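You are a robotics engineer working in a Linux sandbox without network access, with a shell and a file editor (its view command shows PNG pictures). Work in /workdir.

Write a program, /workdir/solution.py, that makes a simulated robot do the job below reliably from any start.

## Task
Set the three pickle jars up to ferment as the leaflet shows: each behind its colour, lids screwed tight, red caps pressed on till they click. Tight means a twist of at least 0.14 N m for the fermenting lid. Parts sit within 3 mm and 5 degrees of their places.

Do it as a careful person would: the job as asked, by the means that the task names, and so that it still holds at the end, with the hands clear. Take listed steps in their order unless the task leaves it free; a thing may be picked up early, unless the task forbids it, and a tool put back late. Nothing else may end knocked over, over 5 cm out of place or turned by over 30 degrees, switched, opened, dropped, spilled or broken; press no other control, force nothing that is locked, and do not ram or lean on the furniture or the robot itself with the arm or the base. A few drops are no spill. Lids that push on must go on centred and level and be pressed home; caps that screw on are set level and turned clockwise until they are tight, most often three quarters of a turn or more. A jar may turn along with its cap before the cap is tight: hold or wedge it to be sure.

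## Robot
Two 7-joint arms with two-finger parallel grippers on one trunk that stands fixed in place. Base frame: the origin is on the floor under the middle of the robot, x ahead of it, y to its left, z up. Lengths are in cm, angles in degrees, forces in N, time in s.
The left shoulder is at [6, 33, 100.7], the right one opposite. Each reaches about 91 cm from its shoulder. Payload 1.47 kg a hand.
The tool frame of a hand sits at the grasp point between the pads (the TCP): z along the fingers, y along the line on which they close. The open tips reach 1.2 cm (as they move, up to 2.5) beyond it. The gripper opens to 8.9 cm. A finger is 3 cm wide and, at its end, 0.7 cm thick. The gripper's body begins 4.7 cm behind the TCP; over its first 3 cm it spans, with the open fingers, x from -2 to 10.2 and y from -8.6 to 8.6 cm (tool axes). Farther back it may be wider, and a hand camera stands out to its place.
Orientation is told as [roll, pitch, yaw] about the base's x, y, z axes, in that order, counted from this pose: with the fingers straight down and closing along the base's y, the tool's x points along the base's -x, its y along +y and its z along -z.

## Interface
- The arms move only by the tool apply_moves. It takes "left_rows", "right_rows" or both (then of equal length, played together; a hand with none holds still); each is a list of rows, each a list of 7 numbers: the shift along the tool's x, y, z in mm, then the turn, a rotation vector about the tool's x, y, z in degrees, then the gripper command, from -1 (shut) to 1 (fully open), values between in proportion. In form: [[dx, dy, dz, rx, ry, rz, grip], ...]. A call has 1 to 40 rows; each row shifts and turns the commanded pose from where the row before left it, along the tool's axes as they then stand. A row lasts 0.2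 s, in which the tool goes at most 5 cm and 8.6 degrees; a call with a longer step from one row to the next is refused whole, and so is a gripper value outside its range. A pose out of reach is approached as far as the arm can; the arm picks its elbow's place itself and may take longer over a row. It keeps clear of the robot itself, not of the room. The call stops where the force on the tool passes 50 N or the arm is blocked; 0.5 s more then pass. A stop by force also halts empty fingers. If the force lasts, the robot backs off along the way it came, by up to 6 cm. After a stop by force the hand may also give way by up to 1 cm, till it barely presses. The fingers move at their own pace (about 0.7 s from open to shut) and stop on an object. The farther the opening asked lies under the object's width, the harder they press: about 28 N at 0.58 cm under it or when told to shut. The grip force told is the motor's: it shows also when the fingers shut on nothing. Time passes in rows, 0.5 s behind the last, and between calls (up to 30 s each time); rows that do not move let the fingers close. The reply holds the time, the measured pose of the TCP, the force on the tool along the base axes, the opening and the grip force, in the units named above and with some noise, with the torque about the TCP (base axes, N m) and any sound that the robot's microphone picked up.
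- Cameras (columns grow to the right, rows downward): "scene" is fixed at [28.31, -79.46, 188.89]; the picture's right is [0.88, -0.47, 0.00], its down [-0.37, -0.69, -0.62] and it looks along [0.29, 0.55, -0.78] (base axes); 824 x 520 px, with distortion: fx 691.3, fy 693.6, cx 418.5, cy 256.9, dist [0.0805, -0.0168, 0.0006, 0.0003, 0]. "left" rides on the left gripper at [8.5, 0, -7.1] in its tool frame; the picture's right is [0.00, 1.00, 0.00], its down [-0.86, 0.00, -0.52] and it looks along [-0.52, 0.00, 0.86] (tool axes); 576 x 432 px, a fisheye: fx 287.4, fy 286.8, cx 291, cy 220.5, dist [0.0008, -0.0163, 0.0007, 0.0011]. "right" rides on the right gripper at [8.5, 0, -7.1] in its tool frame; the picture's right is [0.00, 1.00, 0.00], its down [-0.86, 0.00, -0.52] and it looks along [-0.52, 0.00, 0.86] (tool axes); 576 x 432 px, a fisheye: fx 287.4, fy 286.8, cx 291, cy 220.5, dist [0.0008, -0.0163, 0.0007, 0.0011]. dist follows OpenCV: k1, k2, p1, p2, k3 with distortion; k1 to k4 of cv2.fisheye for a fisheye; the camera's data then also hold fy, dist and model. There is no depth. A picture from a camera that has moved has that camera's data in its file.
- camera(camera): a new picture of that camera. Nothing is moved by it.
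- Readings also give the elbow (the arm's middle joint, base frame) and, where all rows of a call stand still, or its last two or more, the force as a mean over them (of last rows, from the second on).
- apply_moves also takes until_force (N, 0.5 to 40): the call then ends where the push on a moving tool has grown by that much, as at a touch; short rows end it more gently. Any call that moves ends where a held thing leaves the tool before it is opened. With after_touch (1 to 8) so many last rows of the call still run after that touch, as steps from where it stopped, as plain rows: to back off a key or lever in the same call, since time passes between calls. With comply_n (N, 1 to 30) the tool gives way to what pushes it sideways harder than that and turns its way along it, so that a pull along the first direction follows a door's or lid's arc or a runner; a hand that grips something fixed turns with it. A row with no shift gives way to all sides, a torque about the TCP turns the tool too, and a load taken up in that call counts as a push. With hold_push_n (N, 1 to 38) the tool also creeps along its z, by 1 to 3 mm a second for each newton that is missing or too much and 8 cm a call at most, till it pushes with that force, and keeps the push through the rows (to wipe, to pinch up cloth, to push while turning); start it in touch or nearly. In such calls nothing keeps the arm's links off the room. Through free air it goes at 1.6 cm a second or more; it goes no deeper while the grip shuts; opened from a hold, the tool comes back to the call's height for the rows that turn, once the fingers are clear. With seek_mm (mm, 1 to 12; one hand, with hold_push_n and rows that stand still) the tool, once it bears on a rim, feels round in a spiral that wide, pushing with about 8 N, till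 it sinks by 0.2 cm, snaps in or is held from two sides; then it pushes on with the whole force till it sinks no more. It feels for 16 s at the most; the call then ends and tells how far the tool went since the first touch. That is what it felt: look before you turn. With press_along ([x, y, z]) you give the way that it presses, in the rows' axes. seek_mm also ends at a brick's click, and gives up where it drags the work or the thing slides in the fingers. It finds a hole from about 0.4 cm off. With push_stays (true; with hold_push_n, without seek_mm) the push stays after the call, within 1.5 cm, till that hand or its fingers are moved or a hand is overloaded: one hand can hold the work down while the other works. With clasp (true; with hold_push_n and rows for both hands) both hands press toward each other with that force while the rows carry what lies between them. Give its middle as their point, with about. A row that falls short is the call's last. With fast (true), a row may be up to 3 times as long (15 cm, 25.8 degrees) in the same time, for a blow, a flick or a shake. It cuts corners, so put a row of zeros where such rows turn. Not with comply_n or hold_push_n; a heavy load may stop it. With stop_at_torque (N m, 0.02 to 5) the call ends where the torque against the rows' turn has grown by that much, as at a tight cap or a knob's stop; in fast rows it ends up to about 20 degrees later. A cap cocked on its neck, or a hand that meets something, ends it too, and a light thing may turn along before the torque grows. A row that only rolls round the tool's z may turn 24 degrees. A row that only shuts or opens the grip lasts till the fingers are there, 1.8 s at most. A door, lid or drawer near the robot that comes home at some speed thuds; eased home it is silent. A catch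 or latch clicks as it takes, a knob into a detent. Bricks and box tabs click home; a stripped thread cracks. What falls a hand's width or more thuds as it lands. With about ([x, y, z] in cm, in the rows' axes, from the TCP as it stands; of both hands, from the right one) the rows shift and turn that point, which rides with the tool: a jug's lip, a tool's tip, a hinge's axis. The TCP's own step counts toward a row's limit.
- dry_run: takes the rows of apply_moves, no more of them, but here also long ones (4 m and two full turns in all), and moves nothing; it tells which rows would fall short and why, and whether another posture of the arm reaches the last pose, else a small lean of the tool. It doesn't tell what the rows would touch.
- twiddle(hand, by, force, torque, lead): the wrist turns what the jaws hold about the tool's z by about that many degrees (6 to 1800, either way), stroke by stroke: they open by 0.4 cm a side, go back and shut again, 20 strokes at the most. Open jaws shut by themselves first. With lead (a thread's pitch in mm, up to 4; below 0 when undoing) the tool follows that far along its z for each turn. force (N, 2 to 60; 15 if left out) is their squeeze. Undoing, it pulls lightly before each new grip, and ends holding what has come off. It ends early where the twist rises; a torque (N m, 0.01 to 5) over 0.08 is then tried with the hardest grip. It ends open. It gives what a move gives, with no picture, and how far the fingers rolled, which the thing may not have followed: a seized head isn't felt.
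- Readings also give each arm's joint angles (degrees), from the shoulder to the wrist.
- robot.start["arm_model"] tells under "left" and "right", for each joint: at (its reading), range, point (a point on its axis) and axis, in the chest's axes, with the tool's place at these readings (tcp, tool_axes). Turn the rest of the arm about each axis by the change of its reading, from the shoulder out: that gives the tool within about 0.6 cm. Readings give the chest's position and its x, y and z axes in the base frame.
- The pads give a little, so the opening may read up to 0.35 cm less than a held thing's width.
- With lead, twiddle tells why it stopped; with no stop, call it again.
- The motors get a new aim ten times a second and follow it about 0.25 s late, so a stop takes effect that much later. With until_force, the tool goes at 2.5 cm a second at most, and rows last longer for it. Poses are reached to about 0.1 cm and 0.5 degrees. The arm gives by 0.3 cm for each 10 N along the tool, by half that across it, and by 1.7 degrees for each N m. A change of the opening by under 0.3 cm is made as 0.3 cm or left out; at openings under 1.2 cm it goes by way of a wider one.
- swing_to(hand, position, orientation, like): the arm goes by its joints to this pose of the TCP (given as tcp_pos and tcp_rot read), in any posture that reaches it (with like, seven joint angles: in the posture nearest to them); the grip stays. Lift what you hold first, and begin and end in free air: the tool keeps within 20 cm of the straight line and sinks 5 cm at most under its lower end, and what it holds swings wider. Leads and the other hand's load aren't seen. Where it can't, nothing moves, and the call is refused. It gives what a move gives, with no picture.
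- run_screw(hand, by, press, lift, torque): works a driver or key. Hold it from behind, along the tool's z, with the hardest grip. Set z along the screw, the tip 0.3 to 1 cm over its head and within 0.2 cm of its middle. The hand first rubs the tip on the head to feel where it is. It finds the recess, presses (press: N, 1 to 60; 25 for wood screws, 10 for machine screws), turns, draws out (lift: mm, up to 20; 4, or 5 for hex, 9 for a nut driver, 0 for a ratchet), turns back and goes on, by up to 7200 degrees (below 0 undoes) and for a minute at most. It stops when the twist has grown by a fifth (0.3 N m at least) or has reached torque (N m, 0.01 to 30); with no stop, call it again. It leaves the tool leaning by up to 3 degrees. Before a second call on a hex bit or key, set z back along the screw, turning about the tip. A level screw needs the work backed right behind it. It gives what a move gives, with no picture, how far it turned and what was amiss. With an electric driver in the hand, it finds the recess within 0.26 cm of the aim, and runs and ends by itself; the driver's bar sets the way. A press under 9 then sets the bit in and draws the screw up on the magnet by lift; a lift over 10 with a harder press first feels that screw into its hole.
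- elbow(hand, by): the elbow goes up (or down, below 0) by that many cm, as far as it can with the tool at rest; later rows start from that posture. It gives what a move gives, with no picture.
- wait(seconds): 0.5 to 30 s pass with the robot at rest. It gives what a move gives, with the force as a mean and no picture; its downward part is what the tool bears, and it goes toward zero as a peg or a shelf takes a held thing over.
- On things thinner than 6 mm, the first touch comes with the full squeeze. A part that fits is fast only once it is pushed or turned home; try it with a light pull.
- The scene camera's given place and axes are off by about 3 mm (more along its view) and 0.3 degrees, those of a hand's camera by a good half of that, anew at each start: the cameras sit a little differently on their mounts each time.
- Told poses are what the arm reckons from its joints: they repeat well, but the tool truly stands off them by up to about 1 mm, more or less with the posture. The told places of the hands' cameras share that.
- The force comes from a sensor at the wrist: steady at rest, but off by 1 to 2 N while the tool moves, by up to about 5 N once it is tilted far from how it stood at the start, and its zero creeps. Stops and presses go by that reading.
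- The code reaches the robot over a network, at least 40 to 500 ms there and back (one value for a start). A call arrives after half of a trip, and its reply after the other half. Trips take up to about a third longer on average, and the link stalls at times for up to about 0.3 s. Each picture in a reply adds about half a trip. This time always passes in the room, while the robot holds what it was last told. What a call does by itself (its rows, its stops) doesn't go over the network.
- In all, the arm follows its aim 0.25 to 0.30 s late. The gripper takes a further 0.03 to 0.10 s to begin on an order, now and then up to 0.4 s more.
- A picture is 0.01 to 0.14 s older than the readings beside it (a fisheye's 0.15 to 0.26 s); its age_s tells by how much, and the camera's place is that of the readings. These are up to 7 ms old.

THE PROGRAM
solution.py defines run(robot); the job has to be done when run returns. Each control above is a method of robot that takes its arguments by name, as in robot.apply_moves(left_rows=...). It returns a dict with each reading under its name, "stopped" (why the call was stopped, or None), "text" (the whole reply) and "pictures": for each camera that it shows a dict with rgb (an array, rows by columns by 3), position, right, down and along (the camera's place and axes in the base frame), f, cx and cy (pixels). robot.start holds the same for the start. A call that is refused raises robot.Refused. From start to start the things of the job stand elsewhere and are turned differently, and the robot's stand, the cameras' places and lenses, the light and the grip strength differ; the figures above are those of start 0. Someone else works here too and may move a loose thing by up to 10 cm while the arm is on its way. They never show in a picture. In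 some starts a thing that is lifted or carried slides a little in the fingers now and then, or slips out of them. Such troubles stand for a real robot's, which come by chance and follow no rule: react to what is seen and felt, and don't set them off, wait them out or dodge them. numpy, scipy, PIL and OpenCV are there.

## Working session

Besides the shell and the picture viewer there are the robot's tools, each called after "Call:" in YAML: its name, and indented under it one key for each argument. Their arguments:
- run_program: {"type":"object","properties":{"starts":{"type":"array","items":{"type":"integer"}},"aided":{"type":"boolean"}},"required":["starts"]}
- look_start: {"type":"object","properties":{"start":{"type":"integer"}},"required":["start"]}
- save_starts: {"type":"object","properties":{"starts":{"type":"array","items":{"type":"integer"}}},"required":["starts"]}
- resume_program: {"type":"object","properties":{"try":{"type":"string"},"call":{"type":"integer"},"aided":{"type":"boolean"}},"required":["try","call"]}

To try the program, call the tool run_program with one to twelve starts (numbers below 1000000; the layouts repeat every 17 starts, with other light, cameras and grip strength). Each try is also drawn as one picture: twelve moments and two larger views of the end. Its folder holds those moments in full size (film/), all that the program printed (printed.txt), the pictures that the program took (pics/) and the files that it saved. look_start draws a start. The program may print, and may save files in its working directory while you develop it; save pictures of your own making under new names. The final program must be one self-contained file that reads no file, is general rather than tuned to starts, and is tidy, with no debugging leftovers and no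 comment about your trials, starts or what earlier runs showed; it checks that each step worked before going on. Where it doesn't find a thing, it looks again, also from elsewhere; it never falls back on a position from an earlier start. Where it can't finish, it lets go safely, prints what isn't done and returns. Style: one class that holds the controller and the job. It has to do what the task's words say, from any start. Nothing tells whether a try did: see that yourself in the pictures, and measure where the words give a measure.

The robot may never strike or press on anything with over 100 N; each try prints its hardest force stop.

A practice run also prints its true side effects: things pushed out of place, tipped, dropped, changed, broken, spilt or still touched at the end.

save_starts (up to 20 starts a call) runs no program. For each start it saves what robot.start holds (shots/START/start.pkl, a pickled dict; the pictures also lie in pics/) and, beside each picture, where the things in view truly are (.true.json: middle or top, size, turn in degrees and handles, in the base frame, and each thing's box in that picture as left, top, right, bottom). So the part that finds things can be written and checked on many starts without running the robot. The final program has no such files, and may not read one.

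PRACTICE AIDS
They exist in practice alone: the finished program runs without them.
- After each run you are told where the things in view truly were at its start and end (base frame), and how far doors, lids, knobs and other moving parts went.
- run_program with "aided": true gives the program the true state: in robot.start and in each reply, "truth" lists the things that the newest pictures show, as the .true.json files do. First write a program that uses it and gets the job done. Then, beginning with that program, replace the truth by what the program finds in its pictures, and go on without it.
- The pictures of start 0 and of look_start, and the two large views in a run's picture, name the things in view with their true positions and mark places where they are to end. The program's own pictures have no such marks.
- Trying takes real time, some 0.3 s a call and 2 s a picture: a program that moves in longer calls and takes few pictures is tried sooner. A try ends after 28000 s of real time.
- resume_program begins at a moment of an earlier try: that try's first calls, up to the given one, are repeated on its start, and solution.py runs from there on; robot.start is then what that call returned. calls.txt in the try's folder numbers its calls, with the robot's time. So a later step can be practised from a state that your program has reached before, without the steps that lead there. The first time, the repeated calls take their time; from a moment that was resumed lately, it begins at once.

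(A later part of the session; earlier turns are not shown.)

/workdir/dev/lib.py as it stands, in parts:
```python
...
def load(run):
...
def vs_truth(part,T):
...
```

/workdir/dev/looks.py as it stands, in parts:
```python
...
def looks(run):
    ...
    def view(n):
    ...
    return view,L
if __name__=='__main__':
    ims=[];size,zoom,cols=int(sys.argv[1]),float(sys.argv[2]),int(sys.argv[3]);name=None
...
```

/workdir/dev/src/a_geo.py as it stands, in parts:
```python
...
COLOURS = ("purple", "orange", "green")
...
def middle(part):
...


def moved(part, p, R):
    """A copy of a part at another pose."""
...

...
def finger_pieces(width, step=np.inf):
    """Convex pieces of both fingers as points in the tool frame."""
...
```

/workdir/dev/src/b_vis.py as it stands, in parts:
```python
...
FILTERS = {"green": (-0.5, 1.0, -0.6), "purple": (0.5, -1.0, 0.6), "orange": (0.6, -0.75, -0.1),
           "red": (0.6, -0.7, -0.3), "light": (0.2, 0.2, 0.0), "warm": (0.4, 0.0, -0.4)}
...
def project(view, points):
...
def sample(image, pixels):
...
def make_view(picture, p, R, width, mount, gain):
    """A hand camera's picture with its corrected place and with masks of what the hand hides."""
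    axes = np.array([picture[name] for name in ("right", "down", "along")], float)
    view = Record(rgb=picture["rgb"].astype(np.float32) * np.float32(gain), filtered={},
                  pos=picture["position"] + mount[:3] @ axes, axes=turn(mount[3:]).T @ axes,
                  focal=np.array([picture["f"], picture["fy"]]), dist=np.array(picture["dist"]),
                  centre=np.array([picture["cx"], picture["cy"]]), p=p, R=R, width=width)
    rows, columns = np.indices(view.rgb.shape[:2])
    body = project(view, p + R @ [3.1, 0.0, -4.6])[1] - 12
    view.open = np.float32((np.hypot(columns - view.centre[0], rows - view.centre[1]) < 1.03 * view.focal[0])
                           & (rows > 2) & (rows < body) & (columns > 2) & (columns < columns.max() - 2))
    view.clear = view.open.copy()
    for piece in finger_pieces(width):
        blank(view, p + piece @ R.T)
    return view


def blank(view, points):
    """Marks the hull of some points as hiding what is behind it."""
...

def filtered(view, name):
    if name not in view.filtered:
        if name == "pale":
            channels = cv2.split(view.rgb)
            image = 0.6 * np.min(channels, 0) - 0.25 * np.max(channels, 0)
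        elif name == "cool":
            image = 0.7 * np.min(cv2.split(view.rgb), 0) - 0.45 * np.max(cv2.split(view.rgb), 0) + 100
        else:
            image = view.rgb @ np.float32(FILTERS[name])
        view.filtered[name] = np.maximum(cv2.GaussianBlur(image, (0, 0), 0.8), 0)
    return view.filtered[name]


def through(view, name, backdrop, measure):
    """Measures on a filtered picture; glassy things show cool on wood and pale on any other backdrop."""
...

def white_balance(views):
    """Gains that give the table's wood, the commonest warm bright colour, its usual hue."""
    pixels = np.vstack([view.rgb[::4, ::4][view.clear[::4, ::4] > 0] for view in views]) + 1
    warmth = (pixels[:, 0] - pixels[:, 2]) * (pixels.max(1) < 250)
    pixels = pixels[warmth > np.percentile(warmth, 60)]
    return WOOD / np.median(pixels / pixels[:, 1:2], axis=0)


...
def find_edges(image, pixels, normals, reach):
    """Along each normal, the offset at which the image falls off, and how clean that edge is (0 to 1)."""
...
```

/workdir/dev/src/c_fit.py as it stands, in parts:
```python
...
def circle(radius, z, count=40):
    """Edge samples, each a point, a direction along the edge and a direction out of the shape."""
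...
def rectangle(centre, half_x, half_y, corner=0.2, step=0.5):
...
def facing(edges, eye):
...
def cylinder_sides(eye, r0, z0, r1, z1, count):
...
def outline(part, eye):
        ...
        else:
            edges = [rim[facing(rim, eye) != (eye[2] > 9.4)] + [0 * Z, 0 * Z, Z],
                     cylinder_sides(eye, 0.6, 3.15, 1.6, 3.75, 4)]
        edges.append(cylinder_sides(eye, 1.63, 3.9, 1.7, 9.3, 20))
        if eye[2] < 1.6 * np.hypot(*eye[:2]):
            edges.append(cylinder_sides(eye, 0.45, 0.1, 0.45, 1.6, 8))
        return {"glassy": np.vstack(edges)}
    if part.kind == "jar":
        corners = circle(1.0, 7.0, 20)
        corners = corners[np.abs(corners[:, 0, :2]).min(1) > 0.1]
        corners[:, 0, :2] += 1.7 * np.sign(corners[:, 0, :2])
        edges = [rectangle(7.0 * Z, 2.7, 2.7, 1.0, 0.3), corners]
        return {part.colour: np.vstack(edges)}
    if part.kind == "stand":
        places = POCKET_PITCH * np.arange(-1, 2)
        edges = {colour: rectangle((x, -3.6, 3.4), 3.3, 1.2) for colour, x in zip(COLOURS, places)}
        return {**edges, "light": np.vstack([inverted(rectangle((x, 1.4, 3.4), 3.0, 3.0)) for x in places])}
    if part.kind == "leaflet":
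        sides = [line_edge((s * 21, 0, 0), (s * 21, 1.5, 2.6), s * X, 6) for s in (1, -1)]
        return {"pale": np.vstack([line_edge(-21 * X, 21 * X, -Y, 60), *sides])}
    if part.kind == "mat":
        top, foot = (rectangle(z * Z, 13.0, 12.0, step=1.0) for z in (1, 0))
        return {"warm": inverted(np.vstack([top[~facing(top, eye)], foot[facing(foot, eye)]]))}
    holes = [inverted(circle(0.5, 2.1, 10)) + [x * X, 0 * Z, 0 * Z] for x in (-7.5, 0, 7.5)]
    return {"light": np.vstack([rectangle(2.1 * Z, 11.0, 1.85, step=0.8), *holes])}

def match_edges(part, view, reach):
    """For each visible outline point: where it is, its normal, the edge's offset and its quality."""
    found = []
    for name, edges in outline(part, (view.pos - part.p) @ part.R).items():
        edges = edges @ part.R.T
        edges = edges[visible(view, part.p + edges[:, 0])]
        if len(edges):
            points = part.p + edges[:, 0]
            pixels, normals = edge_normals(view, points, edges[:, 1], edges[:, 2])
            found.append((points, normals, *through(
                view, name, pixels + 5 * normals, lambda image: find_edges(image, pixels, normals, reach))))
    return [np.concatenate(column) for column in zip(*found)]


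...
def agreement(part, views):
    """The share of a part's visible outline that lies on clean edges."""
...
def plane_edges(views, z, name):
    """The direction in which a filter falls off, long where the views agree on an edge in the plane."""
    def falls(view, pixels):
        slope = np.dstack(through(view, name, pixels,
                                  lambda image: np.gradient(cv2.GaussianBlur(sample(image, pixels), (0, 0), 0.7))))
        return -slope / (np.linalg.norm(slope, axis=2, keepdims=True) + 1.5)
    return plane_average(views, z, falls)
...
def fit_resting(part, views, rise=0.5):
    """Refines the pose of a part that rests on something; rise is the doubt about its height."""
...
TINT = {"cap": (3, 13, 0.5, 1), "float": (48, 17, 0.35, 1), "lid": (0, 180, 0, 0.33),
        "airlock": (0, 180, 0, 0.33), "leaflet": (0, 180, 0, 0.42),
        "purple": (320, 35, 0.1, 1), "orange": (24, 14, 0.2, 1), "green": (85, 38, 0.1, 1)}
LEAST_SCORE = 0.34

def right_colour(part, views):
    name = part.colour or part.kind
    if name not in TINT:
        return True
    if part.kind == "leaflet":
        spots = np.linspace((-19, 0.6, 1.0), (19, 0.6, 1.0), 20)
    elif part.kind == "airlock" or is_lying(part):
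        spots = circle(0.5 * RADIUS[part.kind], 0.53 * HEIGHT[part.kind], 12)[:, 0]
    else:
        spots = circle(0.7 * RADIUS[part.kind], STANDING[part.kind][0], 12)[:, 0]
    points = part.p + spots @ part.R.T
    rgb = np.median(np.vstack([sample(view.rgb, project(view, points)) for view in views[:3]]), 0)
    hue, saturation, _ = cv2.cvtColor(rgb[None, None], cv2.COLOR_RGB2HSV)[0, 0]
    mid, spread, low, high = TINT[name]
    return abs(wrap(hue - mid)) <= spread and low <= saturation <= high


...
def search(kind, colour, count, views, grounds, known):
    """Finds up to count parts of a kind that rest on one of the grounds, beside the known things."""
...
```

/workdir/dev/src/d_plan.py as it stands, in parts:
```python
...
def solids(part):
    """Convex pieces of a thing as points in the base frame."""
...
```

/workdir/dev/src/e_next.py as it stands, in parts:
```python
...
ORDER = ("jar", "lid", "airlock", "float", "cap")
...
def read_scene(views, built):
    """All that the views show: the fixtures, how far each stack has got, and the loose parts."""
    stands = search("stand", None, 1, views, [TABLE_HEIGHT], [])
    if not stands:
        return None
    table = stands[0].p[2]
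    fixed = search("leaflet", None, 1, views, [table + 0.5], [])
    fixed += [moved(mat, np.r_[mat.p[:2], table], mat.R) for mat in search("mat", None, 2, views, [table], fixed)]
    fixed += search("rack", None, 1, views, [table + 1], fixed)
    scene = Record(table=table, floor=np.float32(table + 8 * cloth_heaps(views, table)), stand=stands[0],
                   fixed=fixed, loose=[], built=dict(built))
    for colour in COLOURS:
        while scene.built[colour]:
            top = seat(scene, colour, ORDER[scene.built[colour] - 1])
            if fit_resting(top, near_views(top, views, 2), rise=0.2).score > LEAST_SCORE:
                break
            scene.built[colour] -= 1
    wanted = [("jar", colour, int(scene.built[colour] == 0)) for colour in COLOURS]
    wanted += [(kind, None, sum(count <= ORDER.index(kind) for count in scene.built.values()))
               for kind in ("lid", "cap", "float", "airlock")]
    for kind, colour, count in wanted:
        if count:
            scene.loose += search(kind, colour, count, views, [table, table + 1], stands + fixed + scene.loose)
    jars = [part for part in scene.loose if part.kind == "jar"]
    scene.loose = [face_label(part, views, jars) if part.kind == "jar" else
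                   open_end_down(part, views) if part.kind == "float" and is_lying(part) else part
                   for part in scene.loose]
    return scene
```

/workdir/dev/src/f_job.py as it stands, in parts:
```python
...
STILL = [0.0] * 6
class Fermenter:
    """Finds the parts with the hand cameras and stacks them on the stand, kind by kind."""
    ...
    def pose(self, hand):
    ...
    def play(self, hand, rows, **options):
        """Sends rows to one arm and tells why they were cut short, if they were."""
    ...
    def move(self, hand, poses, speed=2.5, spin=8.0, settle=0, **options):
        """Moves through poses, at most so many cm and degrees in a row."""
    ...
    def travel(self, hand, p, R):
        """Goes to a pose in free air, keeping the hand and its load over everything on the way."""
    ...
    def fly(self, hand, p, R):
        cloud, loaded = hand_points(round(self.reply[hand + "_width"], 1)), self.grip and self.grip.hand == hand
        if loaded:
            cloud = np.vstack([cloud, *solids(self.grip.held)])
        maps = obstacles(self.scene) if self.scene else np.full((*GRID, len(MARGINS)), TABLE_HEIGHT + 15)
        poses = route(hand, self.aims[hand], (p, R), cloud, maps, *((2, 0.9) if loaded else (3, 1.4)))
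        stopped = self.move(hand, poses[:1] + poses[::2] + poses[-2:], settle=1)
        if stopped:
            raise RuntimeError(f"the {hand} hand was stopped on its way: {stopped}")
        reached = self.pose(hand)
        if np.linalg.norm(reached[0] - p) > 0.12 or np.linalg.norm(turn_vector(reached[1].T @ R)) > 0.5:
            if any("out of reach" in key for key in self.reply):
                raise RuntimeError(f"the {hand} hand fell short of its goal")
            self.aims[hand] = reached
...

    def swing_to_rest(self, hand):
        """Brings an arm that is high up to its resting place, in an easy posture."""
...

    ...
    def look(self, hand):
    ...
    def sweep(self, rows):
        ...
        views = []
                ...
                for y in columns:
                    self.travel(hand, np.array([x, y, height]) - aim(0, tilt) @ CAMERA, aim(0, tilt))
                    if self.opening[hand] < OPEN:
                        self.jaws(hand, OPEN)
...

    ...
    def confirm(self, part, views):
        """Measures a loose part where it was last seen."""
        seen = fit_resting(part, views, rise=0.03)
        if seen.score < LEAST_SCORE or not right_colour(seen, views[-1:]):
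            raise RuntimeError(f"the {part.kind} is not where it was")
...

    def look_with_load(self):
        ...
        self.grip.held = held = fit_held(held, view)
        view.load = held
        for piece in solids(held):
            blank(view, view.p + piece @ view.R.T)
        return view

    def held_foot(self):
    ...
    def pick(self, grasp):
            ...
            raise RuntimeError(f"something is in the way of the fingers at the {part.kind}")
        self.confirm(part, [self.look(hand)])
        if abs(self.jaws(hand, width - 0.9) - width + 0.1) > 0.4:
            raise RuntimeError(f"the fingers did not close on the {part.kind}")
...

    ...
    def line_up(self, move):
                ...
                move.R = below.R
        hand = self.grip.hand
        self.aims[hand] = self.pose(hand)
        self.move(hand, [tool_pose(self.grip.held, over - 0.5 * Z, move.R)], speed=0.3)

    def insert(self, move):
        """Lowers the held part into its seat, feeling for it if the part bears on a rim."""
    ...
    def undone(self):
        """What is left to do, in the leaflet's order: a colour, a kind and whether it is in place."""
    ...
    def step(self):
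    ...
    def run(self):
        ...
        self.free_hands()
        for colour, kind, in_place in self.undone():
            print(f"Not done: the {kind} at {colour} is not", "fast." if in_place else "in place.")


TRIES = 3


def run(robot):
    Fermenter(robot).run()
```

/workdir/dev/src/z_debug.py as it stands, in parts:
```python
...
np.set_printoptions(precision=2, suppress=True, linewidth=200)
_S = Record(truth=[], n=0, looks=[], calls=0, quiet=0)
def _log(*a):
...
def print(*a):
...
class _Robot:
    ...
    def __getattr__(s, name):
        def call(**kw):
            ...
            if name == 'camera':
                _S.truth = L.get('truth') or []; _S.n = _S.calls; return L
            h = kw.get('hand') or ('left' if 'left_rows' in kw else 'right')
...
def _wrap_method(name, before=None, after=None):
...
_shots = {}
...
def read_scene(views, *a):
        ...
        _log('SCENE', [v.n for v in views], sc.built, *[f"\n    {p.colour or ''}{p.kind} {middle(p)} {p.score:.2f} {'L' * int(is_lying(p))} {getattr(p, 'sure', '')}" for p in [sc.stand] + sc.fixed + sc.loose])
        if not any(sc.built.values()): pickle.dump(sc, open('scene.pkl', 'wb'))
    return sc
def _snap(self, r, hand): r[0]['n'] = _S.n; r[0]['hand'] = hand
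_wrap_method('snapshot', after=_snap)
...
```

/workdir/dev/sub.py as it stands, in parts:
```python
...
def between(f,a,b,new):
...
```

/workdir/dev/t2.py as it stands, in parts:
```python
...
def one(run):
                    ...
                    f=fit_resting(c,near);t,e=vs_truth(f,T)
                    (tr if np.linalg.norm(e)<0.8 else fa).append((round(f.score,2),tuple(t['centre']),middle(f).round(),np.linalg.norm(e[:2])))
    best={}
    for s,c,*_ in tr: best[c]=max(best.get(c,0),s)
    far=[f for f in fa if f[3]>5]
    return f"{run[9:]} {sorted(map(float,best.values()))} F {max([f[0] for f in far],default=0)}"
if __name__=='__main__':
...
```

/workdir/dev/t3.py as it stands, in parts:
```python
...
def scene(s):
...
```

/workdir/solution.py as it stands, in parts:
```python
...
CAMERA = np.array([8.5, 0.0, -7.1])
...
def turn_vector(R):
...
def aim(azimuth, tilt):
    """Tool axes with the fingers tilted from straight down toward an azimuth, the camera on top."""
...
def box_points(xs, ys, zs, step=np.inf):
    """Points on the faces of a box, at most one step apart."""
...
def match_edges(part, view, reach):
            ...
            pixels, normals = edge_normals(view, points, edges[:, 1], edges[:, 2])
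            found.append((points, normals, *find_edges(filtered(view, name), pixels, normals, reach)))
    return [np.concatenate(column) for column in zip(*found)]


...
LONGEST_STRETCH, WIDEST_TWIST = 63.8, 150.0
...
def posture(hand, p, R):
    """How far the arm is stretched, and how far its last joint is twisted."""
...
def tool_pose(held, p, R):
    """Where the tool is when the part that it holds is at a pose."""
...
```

```bash
cd /workdir; export OMP_NUM_THREADS=1 OPENBLAS_NUM_THREADS=1; python3 - <<'E'
import sys; sys.path.insert(0,'dev'); from sub import *
between('b_vis.py','def filtered(','def white_balance','''def filtered(view, name):
    if name not in view.filtered:
        if name in GREYNESS:
            channels, (least, most, level) = cv2.split(view.rgb), GREYNESS[name]
            image = least * np.min(channels, 0) + most * np.max(channels, 0) + level
        else:
            image = view.rgb @ np.float32(FILTERS[name])
        view.filtered[name] = np.maximum(cv2.GaussianBlur(image, (0, 0), 0.8), 0)
    return view.filtered[name]


''')
sub('b_vis.py','WOOD = ','''# Filters for colourless things mix a pixel's least and greatest channel with a level.
GREYNESS = {"pale": (0.6, -0.25, 0.0), "glassy": (0.9, -0.56, 120.0)}
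WOOD = ''')
sub('c_fit.py','''            found.append((points, normals, *through(
                view, name, pixels + 5 * normals, lambda image: find_edges(image, pixels, normals, reach))))
''','''            found.append((points, normals, *find_edges(filtered(view, name), pixels, normals, reach)))
''')
sub('c_fit.py','''    def falls(view, pixels):
        slope = np.dstack(through(view, name, pixels,
                                  lambda image: np.gradient(cv2.GaussianBlur(sample(image, pixels), (0, 0), 0.7))))
''','''    def falls(view, pixels):
        image = cv2.GaussianBlur(sample(filtered(view, name), pixels), (0, 0), 0.7)
        slope = np.dstack(np.gradient(image))
''')
sub('c_fit.py','''def right_colour(part, views):
    name = part.colour or part.kind
    if name not in TINT:
        return True
''','''def stands_out(part, view):
    """By how much the dense middle of an airlock is greyer than what lies around it."""
    inside, around = (np.median(sample(filtered(view, "glassy"), project(
        view, middle(part) + circle(radius, 0.0, 24)[:, 0] @ view.axes))) for radius in (0.7, 3.2))
    return inside - around


def right_colour(part, views):
    name = part.colour or part.kind
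    if name not in TINT:
        return True
''')
sub('/workdir/dev/t2.py','(round(f.score,2),tuple','((float(round(f.score,2)),int(np.median([stands_out(f,v) for v in near]))),tuple')
sub('/workdir/dev/t2.py','best.get(c,0)','best.get(c,(0,0))')
sub('/workdir/dev/t2.py','sorted(map(float,best.values()))','sorted(best.values())')
sub('/workdir/dev/t2.py','max([f[0] for f in far],default=0)','sorted([f[0] for f in far])[-2:]')
E
python3 dev/t2.py airlock 009 010 | tr '|' '\n'
```

```text
0 [(0.57, 64), (0.58, 58), (0.59, 53)] F [(0.28, 26), (0.37, 25)] 
 1 [(0.46, 19), (0.57, 23), (0.62, 59)] F [(0.2, 20), (0.28, 26)] 
 10 [(0.47, 62), (0.54, 37), (0.54, 66)] F [(0.27, 37), (0.29, 37)] 
 11 [(0.5, 52), (0.51, 60), (0.76, 31)] F [(0.09, 13), (0.24, 26)] 
 2 [(0.52, 46), (0.57, 47), (0.67, 30)] F [(0.25, 20), (0.29, 20)] 
 3 [(0.59, 82), (0.6, 81), (0.79, 51)] F [(0.11, 30), (0.16, 8)] 
 4 [(0.55, 50), (0.59, 46), (0.63, 44)] F [(0.22, 20), (0.24, 21)] 
 5 [(0.5, 51), (0.54, 34), (0.58, 47)] F [(0.26, 11), (0.27, 15)] 
 6 [(0.56, 83), (0.57, 57), (0.58, 72)] F [(0.19, 24), (0.21, -2)] 
 7 [(0.55, 53), (0.73, 38), (0.74, 36)] F [(0.24, 18), (0.33, 20)] 
 8 [(0.61, 48), (0.64, 65), (0.7, 58)] F [(0.21, 17), (0.22, 17)] 
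 9 [(0.52, 48), (0.56, 42), (0.58, 46)] F [(0.29, 27), (0.34, 28)] 
 12 [(0.38, 32), (0.44, 37), (0.6, 46)] F [(0.3, 23), (0.32, 21)] 
 13 [(0.46, 61), (0.49, 58), (0.57, 60)] F [(0.24, 37), (0.31, 37)] 
 
```

```bash
cd /workdir; export OMP_NUM_THREADS=1 OPENBLAS_NUM_THREADS=1; python3 - <<'E'
import sys; sys.path.insert(0,'dev'); from sub import *
between('c_fit.py','def stands_out(','def right_colour','')
between('b_vis.py','    view.clear = view.open.copy()','def filtered','''    view.clear = view.open * gaps(view, [p + piece @ R.T for piece in finger_pieces(width)])
    return view


def gaps(view, pieces):
    """A mask of the pixels that some convex pieces leave free."""
    mask = np.ones_like(view.open)
    for points in pieces:
        hull = cv2.convexHull(np.round(project(view, points)).astype(np.int32))
        cv2.polylines(cv2.fillConvexPoly(mask, hull, 0), [hull], True, 0, 7)
    return mask


def without(view, parts):
    """A view in which some parts are masked out."""
    mask = gaps(view, [piece for part in parts for piece in solids(part)])
    return Record(**{**vars(view), "open": view.open * mask, "clear": view.clear * mask})


def visible(view, points):
    """Which points are in the picture and not hidden; the fingers hide nothing that is between them."""
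    pixels, between = project(view, points), np.abs((points - view.p) @ view.R[:, 1]) < view.width / 2 - 0.1
    return np.where(between, sample(view.open, pixels), sample(view.clear, pixels)) > 0.99


''')
sub('f_job.py','''        view.load = held
        for piece in solids(held):
            blank(view, view.p + piece @ view.R.T)
        return view
''','''        return without(view, [moved(held, view.p + view.R @ held.p, view.R @ held.R)])
''')
sub('e_next.py','''        if count:
            scene.loose += search(kind, colour, count, views, [table, table + 1], stands + fixed + scene.loose)
''','''        if count:
            rest = [without(view, scene.loose) for view in views] if kind == "airlock" else views
            scene.loose += search(kind, colour, count, rest, [table, table + 1], stands + fixed + scene.loose)
''')
E
cat > dev/t2.py <<'E'
# whole read_scene on surveys: misses, errors, margins
import sys,json; sys.path.insert(0,'dev')
import lib
from looks import *
from multiprocessing import Pool
cv2.setNumThreads(1)
def survey_of(run):
    if run.startswith('009'): return load(run)
    view,L=looks(run);line=[l for l in open(f'runs/{run}/log.txt') if l.startswith('SCENE')][0]
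    V=[view(n) for n in eval(line[6:line.index(']')+1])]
    if os.path.exists(f'runs/{run}/truth0.pkl'): return V,pickle.load(open(f'runs/{run}/truth0.pkl','rb'))
    return V,json.load(open(glob.glob(f"shots/{int(run.split('start')[1])%17}/pics/*scene*.true.json")[0]))['things']
def one(run):
    V,T=survey_of(run);sc=read_scene(V,dict.fromkeys(COLOURS,0));o=f'{run} n{len(sc.loose)}+{len(sc.fixed)}'
    old=lib.LEAST_SCORE;lib.LEAST_SCORE=0.05
    for k in ORDER:
        P=[p for p in sc.loose if p.kind==k];o+=f' {k[0]} {min([p.score for p in P],default=0):.2f}'
        if k!='jar':
            rest=[without(v,[p for p in sc.loose if p.kind!=k]) for v in V] if k=='airlock' else V
            f=search(k,None,3,rest,[74,75],[sc.stand]+sc.fixed+sc.loose);o+=f'/{f[0].score if f else 0:.2f}'
    lib.LEAST_SCORE=old
    for p in sc.loose+[sc.stand]:
        e=vs_truth(p,T)[1]
        if np.linalg.norm(e)>0.3: o+=f' ERR {p.kind}{middle(p)}{e}'
    return o
if __name__=='__main__':
    runs=[os.path.basename(r) for a in sys.argv[1:] for r in sorted(glob.glob('runs/'+a+'*'))]
    for o in Pool(2).imap(one,runs): print(o)
E
time python3 dev/t2.py 009 010
```

```text
009_start0 n15+4 j 0.62 l 0.82/0.00 a 0.58/0.18 f 0.63/0.23 c 0.76/0.00
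009_start1 n15+4 j 0.55 l 0.85/0.00 a 0.46/0.30 f 0.58/0.24 c 0.70/0.00
009_start10 n15+4 j 0.65 l 0.82/0.00 a 0.47/0.11 f 0.70/0.27 c 0.72/0.00
009_start11 n15+4 j 0.55 l 0.83/0.00 a 0.50/0.06 f 0.71/0.28 c 0.72/0.00
009_start2 n15+4 j 0.60 l 0.82/0.00 a 0.52/0.29 f 0.69/0.25 c 0.73/0.00
009_start3 n15+4 j 0.51 l 0.83/0.00 a 0.59/0.11 f 0.62/0.22 c 0.69/0.00
009_start4 n15+4 j 0.45 l 0.81/0.00 a 0.55/0.23 f 0.42/0.21 c 0.70/0.00
009_start5 n15+4 j 0.53 l 0.80/0.14 a 0.54/0.28 f 0.46/0.26 c 0.69/0.00
009_start6 n15+4 j 0.62 l 0.86/0.00 a 0.56/0.22 f 0.67/0.22 c 0.72/0.00
009_start7 n15+4 j 0.56 l 0.83/0.23 a 0.55/0.22 f 0.67/0.32 c 0.69/0.00
009_start8 n15+4 j 0.65 l 0.85/0.00 a 0.66/0.29 f 0.62/0.27 c 0.72/0.00
009_start9 n15+4 j 0.49 l 0.84/0.00 a 0.52/0.28 f 0.62/0.26 c 0.67/0.00
010_start12 n15+4 j 0.49 l 0.85/0.00 a 0.39/0.19 f 0.66/0.25 c 0.74/0.00
010_start13 n15+4 j 0.61 l 0.86/0.00 a 0.46/0.24 f 0.65/0.23 c 0.67/0.00
real	2m6.940s
user	4m8.746s
sys	0m1.080s
```

```bash
cd /workdir; export OMP_NUM_THREADS=1 OPENBLAS_NUM_THREADS=1; cp runs/010_start12/scene.pkl dev/scene12.pkl; cp runs/010_start13/scene.pkl dev/scene13.pkl; python3 - <<'E'
import sys; sys.path.insert(0,'dev'); from sub import *
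between('c_fit.py','''        corners = circle(1.0, 7.0, 20)''','''    if part.kind == "stand":
        places''','''        corners = circle(1.0, 7.0, 20)
        corners = corners[np.abs(corners[:, 0, :2]).min(1) > 0.1]
        corners[:, 0, :2] += 1.7 * np.sign(corners[:, 0, :2])
        top = np.vstack([rectangle(7.0 * Z, 2.7, 2.7, 1.0, 0.3), corners])
        edges = [top[~facing(top, eye)]]
        for corner in box_points((-1.7, 1.7), (-1.7, 1.7), (0, 0))[::2]:
            sides = cylinder_sides(eye - corner, 1.0, 1.0, 1.0, 7.0, 10) + [corner, 0 * Z, 0 * Z]
            edges.append(sides[np.all(sides[:, 2, :2] * corner[:2] > 0, 1)])
        return {part.colour: np.vstack(edges)}
''')
sub('f_job.py','''        if np.linalg.norm(reached[0] - p) > 0.12 or np.linalg.norm(turn_vector(reached[1].T @ R)) > 0.5:''','''        if np.linalg.norm(reached[0] - p) > 0.2 or np.linalg.norm(turn_vector(reached[1].T @ R)) > 0.8:''')
sub('f_job.py','''    def swing_to_rest(''','''    def trim(self, hand, point, goal, within=0.04):
        """Nudges the hand sideways till a point of the tool frame is plumb over a goal."""
        for _ in range(4):
            p, R = self.pose(hand)
            miss = (goal - p - R @ point) * [1, 1, 0]
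            if np.linalg.norm(miss) < within:
                break
            self.play(hand, [[*(7 * miss @ R), 0, 0, 0], STILL])

    def swing_to_rest(''')
sub('f_job.py','''                    self.travel(hand, np.array([x, y, height]) - aim(0, tilt) @ CAMERA, aim(0, tilt))
''','''                    p, R = np.array([x, y, height]) - aim(0, tilt) @ CAMERA, aim(0, tilt)
                    while posture(hand, p, R)[0] > LONGEST_STRETCH - 1:
                        p -= X
                    self.travel(hand, p, R)
''')
sub('f_job.py','''        seen = fit_resting(part, views, rise=0.03)
        if seen.score < LEAST_SCORE or not right_colour(seen, views[-1:]):''','''        seen = fit_resting(part, views, rise=0.03)
        if agreement(seen, views[-1:]) < 0.7 * LEAST_SCORE or not right_colour(seen, views):''')
sub('f_job.py','''        self.confirm(part, [self.look(hand)])
        if abs''','''        self.confirm(part, views + [self.look(hand)])
        self.trim(hand, middle(grasp.held), middle(part), within=0.1)
        if abs''')
sub('f_job.py','''        hand = self.grip.hand
        self.aims[hand] = self.pose(hand)
        self.move(hand, [tool_pose(self.grip.held, over - 0.5 * Z, move.R)], speed=0.3)
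''','''        self.move(self.grip.hand, [tool_pose(self.grip.held, over - 0.6 * Z, move.R)], speed=0.3, settle=1)
        self.trim(self.grip.hand, self.grip.held.p, over)
''')
sub('f_job.py','''        for colour, kind, in_place in self.undone():
            print(f"Not done: the {kind} at {colour} is not", "fast." if in_place else "in place.")


TRIES = 3
''','''        left = [f"{kind} at {colour} not {'fast' if there else 'in place'}" for colour, kind, there in self.undone()]
        print("Not done: " + ", ".join(left) if left else "All three jars are set up.")
''')
sub('f_job.py','STILL = ','TRIES = 10\nSTILL = ')
sub('z_debug.py','''_S.truth = L.get('truth') or []; _S.n = _S.calls; return L''','''_S.truth = L.get('truth') or []; _S.n = _S.calls; _S.k += 1
                for t in _S.truth: _S.all[t['name'], round(t['centre'][0]), round(t['centre'][1])] = t
                return L''')
sub('z_debug.py','quiet=0)','quiet=0, k=0, all={}, first=1)')
sub('z_debug.py','''        if not any(sc.built.values()): pickle.dump(sc, open('scene.pkl', 'wb'))''','''        pickle.dump(sc, open(f'scene{"" if _S.first else _S.calls}.pkl', 'wb'))
        if _S.first and _S.all: pickle.dump(list(_S.all.values()), open('truth0.pkl', 'wb'))
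        _S.first = 0''')
sub('z_debug.py',"r[0]['n'] = _S.n;","r[0]['n'] = _S.n; r[0]['k'] = _S.k;")
between('z_debug.py','def run(robot):',None,'''def _step(s):
    pickle.dump({k: v for k, v in vars(s).items() if k not in ('robot', 'reply')}, open(f'state{_S.calls}.pkl', 'wb')) if STATES else 0
    return f'after call {_S.calls}'
_wrap_method('step', _step)
STATES = 0; RESUME = None
def run(robot):
    try:
        f = Fermenter(_Robot(robot))
        if RESUME:
            import zlib, base64
            vars(f).update(pickle.loads(zlib.decompress(base64.b64decode(RESUME))))
            try:
                while f.undone(): f.step()
            except RuntimeError as e: print('FAILED', e)
        else: f.run()
    except Exception: print("CRASH", traceback.format_exc())
    _shots[-1] = ({'k': _S.k},)
    pickle.dump((_shots, _S.looks), open('looks.pkl', 'wb')); _log('END cpu', _time.process_time())
''')
E
cat > dev/build.py <<'E'
import glob,sys,zlib,base64
fs=sorted(glob.glob('/workdir/dev/src/[a-z]_*.py'))
if 'final' in sys.argv: fs=[f for f in fs if 'z_debug' not in f]
s=''.join(open(f).read() for f in fs)
if 'final' not in sys.argv:
    for a in sys.argv[1:]: s+='\n'+(f"RESUME={base64.b64encode(zlib.compress(open(a,'rb').read()))}" if a.endswith('.pkl') else a)+'\n'
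compile(s,'s','exec');open('/workdir/solution.py','w').write(s);print(len(s.splitlines()),'lines')
E
cat > dev/log.sh <<'E'
#!/bin/bash
# log.sh run [from to]: without calls, or all lines between two call numbers
f=/workdir/runs/$1/log.txt
if [ -z "$2" ]; then grep -v '^  \.\|^    \|^STEP' $f; else awk -v a=$2 -v b=$3 '/^  \.[0-9]/{n=substr($1,2)+0} n>=a&&n<=b' $f | sed 's/ q \[[^]]*\]//'; fi | sed 's/, / /g; s/  */ /g; s/\[ /[/g; s/ \]/]/g; s/fit_resting/fr/; s/fit_held/fh/; s/ tilt 0.0//; s/ ttilt 0//; s/\b0\././g' | cut -c1-${W:-170}
E
chmod +x dev/log.sh; python3 dev/build.py TRIES=1 STATES=1
```

```text
1532 lines
```

Call:
run_program:
  starts: [12,13]
  aided: true

```text
start 12: the program ran to its end; ended at 177 s after 81 calls; force stops 0; side effects: none; picture: runs/011_start12/film.png
truly, at the start (base frame, cm): jar stand middle [68.7, 6.0, 75.7], turned -93.0 degrees; red cabbage jar middle [75.0, 29.2, 80.0], turned -78.0 degrees; airlock middle [54.3, -22.8, 78.7], turned 81.0 degrees; airlock float middle [73.3, -33.4, 76.8], turned 56.0 degrees; carrot jar middle [71.1, 47.2, 80.0], turned -78.0 degrees; airlock middle [79.1, 0.0, 78.7], turned 170.0 degrees; airlock float middle [68.5, -22.0, 76.8], turned -90.0 degrees; gherkin jar middle [73.0, 38.2, 80.0], turned -78.0 degrees; airlock middle [58.0, -38.1, 78.7], turned -30.0 degrees; airlock float middle [52.4, -2.2, 75.8], turned 148.0 degrees; fermenting lid middle [59.4, 44.7, 76.3], turned -78.0 degrees; dust cap middle [61.0, -14.5, 75.7], turned -90.0 degrees; fermenting lid middle [62.3, 36.4, 76.3], turned 65.0 degrees; dust cap middle [61.0, -22.0, 75.7], turned -90.0 degrees; fermenting lid middle [63.2, 26.7, 76.3], turned -78.0 degrees; dust cap middle [61.0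, -29.5, 75.7], turned -90.0 degrees
truly, at the end (base frame, cm): jar stand middle [69.0, 8.2, 75.7], turned -92.0 degrees; red cabbage jar middle [75.0, 29.2, 80.0], turned -78.0 degrees; airlock middle [54.3, -22.8, 78.7], turned 81.0 degrees; airlock float middle [73.3, -33.4, 76.8], turned 56.0 degrees; carrot jar middle [70.3, 8.6, 80.3], turned -92.0 degrees; airlock middle [57.9, 5.9, 78.7], turned 170.0 degrees; airlock float middle [68.5, -22.0, 76.8], turned -90.0 degrees; gherkin jar middle [58.5, 14.3, 76.9], turned 90.0 degrees; airlock middle [58.0, -38.1, 78.7], turned -30.0 degrees; airlock float middle [52.4, -2.2, 75.8], turned 148.0 degrees; fermenting lid middle [59.4, 44.7, 76.3], turned -78.0 degrees; dust cap middle [61.0, -14.5, 75.7], turned -90.0 degrees; fermenting lid middle [62.3, 36.4, 76.3], turned 65.0 degrees; dust cap middle [61.0, -22.0, 75.7], turned -90.0 degrees; fermenting lid middle [63.2, 26.7, 76.3], turned -78.0 degrees; dust cap middle [61.0, -29.5, 75.7], turned -90.0 degrees
Starting over from a new look: the stand is not where it was
float at green not in place, cap at purple not in place, cap at orange not in place, cap at green not in place

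start 13: the program ran to its end; ended at 591 s after 307 calls; force stops 0; side effects: none; picture: runs/011_start13/film.png
truly, at the start (base frame, cm): jar stand middle [71.9, 7.7, 75.7], turned -103.0 degrees; red cabbage jar middle [74.8, 27.0, 80.0], turned -90.0 degrees; airlock middle [54.5, -5.3, 78.7], turned 11.0 degrees; airlock float middle [66.1, -11.5, 76.8], turned 86.0 degrees; carrot jar middle [74.8, 45.4, 80.0], turned -90.0 degrees; airlock middle [55.4, -28.3, 78.7], turned 4.0 degrees; airlock float middle [69.3, -24.5, 76.8], turned -93.0 degrees; gherkin jar middle [74.8, 36.2, 80.0], turned -90.0 degrees; airlock middle [51.6, -18.5, 78.7], turned 15.0 degrees; airlock float middle [73.8, -14.1, 76.8], turned -174.0 degrees; fermenting lid middle [62.8, 45.4, 76.3], turned -90.0 degrees; dust cap middle [62.1, -16.7, 75.7], turned -93.0 degrees; fermenting lid middle [62.8, 36.2, 76.3], turned -90.0 degrees; dust cap middle [61.8, -24.2, 75.7], turned -93.0 degrees; fermenting lid middle [62.8, 27.0, 76.3], turned -90.0 degrees; dust cap middle [60.0, -36.2, 75.7], turned 73.0 degrees
truly, at the end (base frame, cm): jar stand middle [72.0, 7.7, 75.7], turned -103.0 degrees; red cabbage jar middle [75.0, 15.3, 80.0], turned -104.0 degrees; airlock middle [73.2, 7.3, 89.2], turned 41.0 degrees; airlock float middle [66.1, -11.5, 76.8], turned 86.0 degrees; carrot jar middle [73.2, 7.3, 80.0], turned -104.0 degrees; airlock middle [71.4, -0.5, 89.2], turned 33.0 degrees; airlock float middle [69.3, -24.5, 76.8], turned -93.0 degrees; gherkin jar middle [71.4, -0.6, 80.0], turned -104.0 degrees; airlock middle [75.0, 15.3, 89.2], turned 45.0 degrees; airlock float middle [58.0, -3.8, 75.8], turned -160.0 degrees; fermenting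 lid middle [71.4, -0.6, 85.0], turned -156.0 degrees; dust cap middle [62.1, -16.7, 75.7], turned -93.0 degrees; fermenting lid middle [73.2, 7.3, 85.0], turned -113.0 degrees; dust cap middle [61.8, -24.2, 75.7], turned -93.0 degrees; fermenting lid middle [75.0, 15.3, 85.0], turned -71.0 degrees; dust cap middle [60.0, -36.2, 75.7], turned 73.0 degrees
twist -0.020720362715539946
twist -0.04994265262417824
twist 0.030532612492397283
Starting over from a new look: the airlock is not where it was
float at green not in place, cap at purple not in place, cap at orange not in place, cap at green not in place
```

```bash
cd /workdir; dev/log.sh 011_start12 28 75
```

```text
 .28 t60 ap l13 [53.3 50. 96.] [-.2 25.0 179.9] F [.1 .2 .6] T [.01 .05 -.01] w 8.88 
SCENE [5 7 9 11 13 15 19 21 23 25 27 29] {'purple': 0 'orange': 0 'green': 0} 
 stand [68.72 6.13 75.69] .80 
 leaflet [90.51 -23.65 74.57] .81 
 mat [68.55 -21.86 74.49] .63 
 mat [67.34 37.09 74.49] .62 
 rack [77.1 -21.85 76.06] .86 
 purplejar [75.09 29.36 80.14] .56 True 
 orangejar [71.22 47.32 80.16] .47 True 
 greenjar [73.13 38.36 80.12] .45 True 
 lid [62.44 36.53 76.3] .85 
 lid [59.52 44.82 76.24] .85 
 lid [63.41 26.81 76.32] .84 
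 cap [61.09 -29.37 75.64] .78 
 cap [61.1 -14.35 75.7] .74 
 cap [61.08 -21.87 75.67] .74 
 float [52.59 -2.11 75.84] .71 
 float [73.46 -33.3 76.78] .69 
 float [68.62 -21.86 76.75] .65 
 airlock [54.36 -22.69 78.63] .62 
 airlock [79.21 .1 78.73] .43 
 airlock [58.03 -38.02 78.73] .38 
STEP after call 29
PICK airlock [79.21 .1 78.73] left lean 38 cost .3
 .30 t81 ap l29 [79.01 .29 87.61] [.1 38.1 150.0] F [-.1 -.2 1.0] T [.12 .05 .04] w 8.88 
 .31 t82 ap l1 [79.01 .3 87.61] [.1 38.1 150.0] F [-.1 -.2 .9] T [.12 .04 .04] w 4.28 
 fr #32 airlock [79.19 .02 78.71] sc .61 ERR [.09 .02 .01] tyaw 170.0 moved [-.02 -.08 -.02]
 .33 t86 ap l13 until=6 [78.99 .17 82.18] [.1 38.1 150.0] F [.2 .2 .7] T [.06 .07 -.01] w 4.28 
 fr #34 airlock [79.16 .03 78.65] sc .62 ERR [.06 .03 -.05] tyaw 170.0 moved [-.02 .01 -.06]
 .35 t87 ap l2 [78.89 .21 82.16] [.1 38.1 150.0] F [-.4 .2 .9] T [.08 .01 .03] w 4.28 
 .36 t88 ap l1 [78.89 .21 82.18] [.1 38.1 150.0] F [-.2 .3 1.0] T [.08 .01 .02] w 3.41 
SET_DOWN [58. 6. 73.99]
 .37 t92 ap l18 [57.7 6.19 83.68] [.1 37.9 150.0] F [.1 -.3 .6] T [.12 .06 .03] w 3.41 
 fh #38 airlock [57.98 6.09 80.07] sc .54 tilt .1 ERR [.08 .09 -.13] tyaw 170.0 slid [-.06 -.05 .05] .0
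 .39 t94 ap l6 [57.72 6.19 83.28] [.1 37.9 150.0] F [.4 .4 .8] T [.05 .1 -.03] w 3.41 
 .40 t97 ap l7 until=2.0 [57.69 6.13 82.16] [.1 37.9 150.0] F [.0 .1 1.2] T [.07 .04 .02] w 3.41 in row 7 (left hand): the force on the tool changed by as much as was ask
 lower .11 foot [57.96 6.03 73.85]
 .41 t98 ap l1 [57.69 6.13 82.15] [.1 37.9 150.0] F [-.1 .1 .9] T [.08 .05 .02] w 4.28 
 .42 t100 ap l7 [57.64 6.18 87.38] [.1 37.9 150.0] F [.0 .1 .6] T [.07 .03 .02] w 4.28 
STEP after call 42
PICK orangejar [71.22 47.32 80.16] left lean 8 cost .9
 .43 t106 ap l24 [71.07 47.37 89.03] [.1 8.2 -167.8] F [.2 .1 .2] T [.01 .03 .0] w 4.28 
 .44 t107 ap l1 [71.07 47.37 89.04] [.1 8.2 -167.8] F [.2 .1 .2] T [.01 .04 -.01] w 6.68 
 fr #45 orangejar [71.13 47.32 80.15] sc .60 ERR [.03 .12 .15] dyaw -.2 moved [-.09 -. -.01]
 .46 t110 ap l15 until=6 [71.08 47.44 82.93] [.1 8.2 -167.8] F [.0 .2 .1] T [-.02 .01 .0] w 6.68 
 fr #47 orangejar [71.11 47.31 80.12] sc .48 ERR [.01 .11 .12] dyaw -.0 moved [-.02 -.01 -.04]
 .48 t112 ap l2 [71.12 47.28 82.94] [.1 8.2 -167.8] F [-.3 .1 .5] T [.0 -.03 .0] w 6.68 
 .49 t113 ap l1 [71.12 47.27 82.93] [.1 8.2 -168.3] F [.3 -.4 .4] T [.06 .01 .0] w 5.8 
LINE_UP orange
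 .50 t119 ap l27 [66.64 6.28 87.73] [-.1 8.1 176.6] F [.0 .0 -3.3] T [.01 .01 .0] w 5.8 
 fh #51 orangejar [66.53 6.3 84.74] sc .61 tilt 1.1 ERR [-.07 .1 -.06] dyaw -.4 slid [-.02 -.01 .17] 1.0
 fr #51 stand [68.62 6.07 75.66] sc .83 ERR [-.08 .07 -.04] dyaw -.4 moved [-.1 -.06 -.02]
 .52 t121 ap l8 [70.25 5.98 86.35] [.0 7.4 176.6] F [.4 .0 -3.0] T [.01 .08 .0] w 5.8 
 fh #53 orangejar [70.12 6.01 83.35] sc .60 tilt .4 ERR [-.08 .01 -.05] ttilt 1 dyaw -.4 slid [.01 -.02 .02] .0
 fr #53 stand [68.61 6.08 75.65] sc .84 ERR [-.09 .08 -.05] dyaw -.4 moved [-.01 . -.01]
 .54 t123 ap l3 [70.19 5.91 85.81] [-.1 7.3 176.6] F [.2 .2 -3.3] T [-.01 .03 .0] w 5.8 
 .55 t124 ap l2 [70.2 5.94 85.82] [.0 7.3 176.6] F [.1 .0 -3.3] T [.02 .02 .01] w 5.8 
 .56 t125 ap l2 [70.12 5.99 85.78] [.0 7.3 176.6] F [.1 -.2 -3.2] T [.05 .02 .0] w 5.8 
 .57 t129 ap l16 until=3.0 [70.15 5.97 82.96] [.0 7.3 176.6] F [-.5 .1 -2.4] T [-.03 -.01 -.01] w 5.8 in row 16 (left hand): the force on the tool changed by as much as w
 lower .31 foot [70.04 6. 74.96]
 .58 t130 ap l1 [70.16 5.96 82.98] [.0 7.3 176.6] F [.2 .1 .1] T [.0 .03 .0] w 6.76 
 .59 t132 ap l7 [70.19 6.01 88.51] [.0 7.3 176.6] F [.1 .1 .3] T [.01 .02 .0] w 6.76 
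 fr #60 orangejar [69.89 6.01 79.95] sc .65 ERR [-.11 .01 -.05] dyaw -.6 moved [-.12 .01 -.01]
STEP after call 60
PICK greenjar [73.13 38.36 80.12] left lean 24 cost 3.1
 .61 t137 ap l19 [73.06 38.47 89.16] [.1 23.7 102.2] F [.2 -.4 .5] T [.09 .03 .0] w 6.76 
 .62 t138 ap l1 [73.06 38.47 89.17] [.1 23.7 102.2] F [.3 -.3 .5] T [.08 .04 .0] w 6.76 
 fr #63 greenjar [73.13 38.31 80.11] sc .51 ERR [.13 .11 .11] dyaw .1 moved [.01 -.04 -.01]
 .64 t142 ap l15 until=6 [73.04 38.43 83.11] [.1 23.7 102.2] F [.0 .0 .5] T [.03 -.01 .01] w 6.76 
 fr #65 greenjar [73.12 38.32 80.11] sc .40 ERR [.12 .12 .11] dyaw -.1 moved [-.01 . -.01]
 .66 t143 ap l1 [73.04 38.45 83.1] [.1 23.7 102.2] F [.2 .2 .5] T [-.03 .01 .01] w 5.8 
LINE_UP green
 .67 t150 ap l31 [69.61 .38 88.88] [-.5 24.6 86.0] F [.6 -11.6 7.8] T [.2 -.03 -.06] w 5.8 
 .68 t151 ap l2 [69.72 2.04 87.11] [.6 23.6 87.0] F [-1.0 -6.4 .6] T [.13 -.05 .01] w 5.8 
 fh #69 greenjar [69.67 1.58 83.14] sc .33 tilt 13.3 ERR [.07 .28 -2.16] ttilt 72 dyaw 3.6 slid [-1.09 -.02 .44] -12.9
 fr #69 stand [68.02 6.44 75.66] sc .15 ERR [-.98 -1.56 -.04] dyaw .5 moved [-.59 .36 .01]
 fr #69 stand [69.03 6.44 75.64] sc .32 ERR [.03 -1.56 -.06] dyaw -.4 moved [-.28 .37 -.01]
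 fr #69 stand [69.04 6.45 75.64] sc .32 ERR [.04 -1.55 -.06] dyaw -.4 moved [.07 -.24 -.01]
 fr #69 stand [68.35 6.51 75.66] sc .14 ERR [-.65 -1.49 -.04] dyaw -1.5 moved [.09 -.17 .01]
 fr #69 stand [67.75 6.53 75.65] sc .15 ERR [-1.25 -1.47 -.05] dyaw -2.0 moved [-.16 .46 .]
 fr #69 stand [68.49 5.56 75.65] sc .05 ERR [-.51 -2.44 -.05] dyaw -3.0 moved [.23 .09 -.]
 fr #69 stand [69. 5.57 75.63] sc .22 ERR [-. -2.43 -.07] dyaw -.4 moved [.03 .1 -.02]
PRINT Starting over from a new look: the stand is not where it was
 .70 t152 ap l1 [69.72 2.01 87.11] [.6 23.6 86.9] F [-.1 -7.1 .0] T [.12 -.03 -.03] w 5.8 
SET_DOWN [58. 16. 73.99]
 .71 t157 ap l19 [57.92 18.47 83.6] [.9 36.2 91.1] F [.2 -.2 -3.1] T [.07 .01 .0] w 5.8 
 .72 t158 ap l2 [57.98 17.41 84.28] [-.1 36.7 90.0] F [.0 -.3 -2.8] T [.11 -.01 .01] w 5.8 
 fh #73 greenjar [58.02 16.01 80.54] sc .30 tilt .2 ERR [.12 -.29 -2.16] ttilt 59 dyaw 1.1 slid [.05 -.01 .01] -.0
 .74 t161 ap l6 [57.99 17.41 83.72] [-.1 36.6 90.0] F [-.3 -.1 -2.9] T [.07 -.05 .05] w 5.8 
 .75 t163 ap l7 until=2.0 [57.99 17.39 82.46] [-.1 36.6 90.0] F [.0 -.4 -2.7] T [.14 -.02 .03] w 5.8 
 lower -.02 foot [58.04 16.02 73.72]
```

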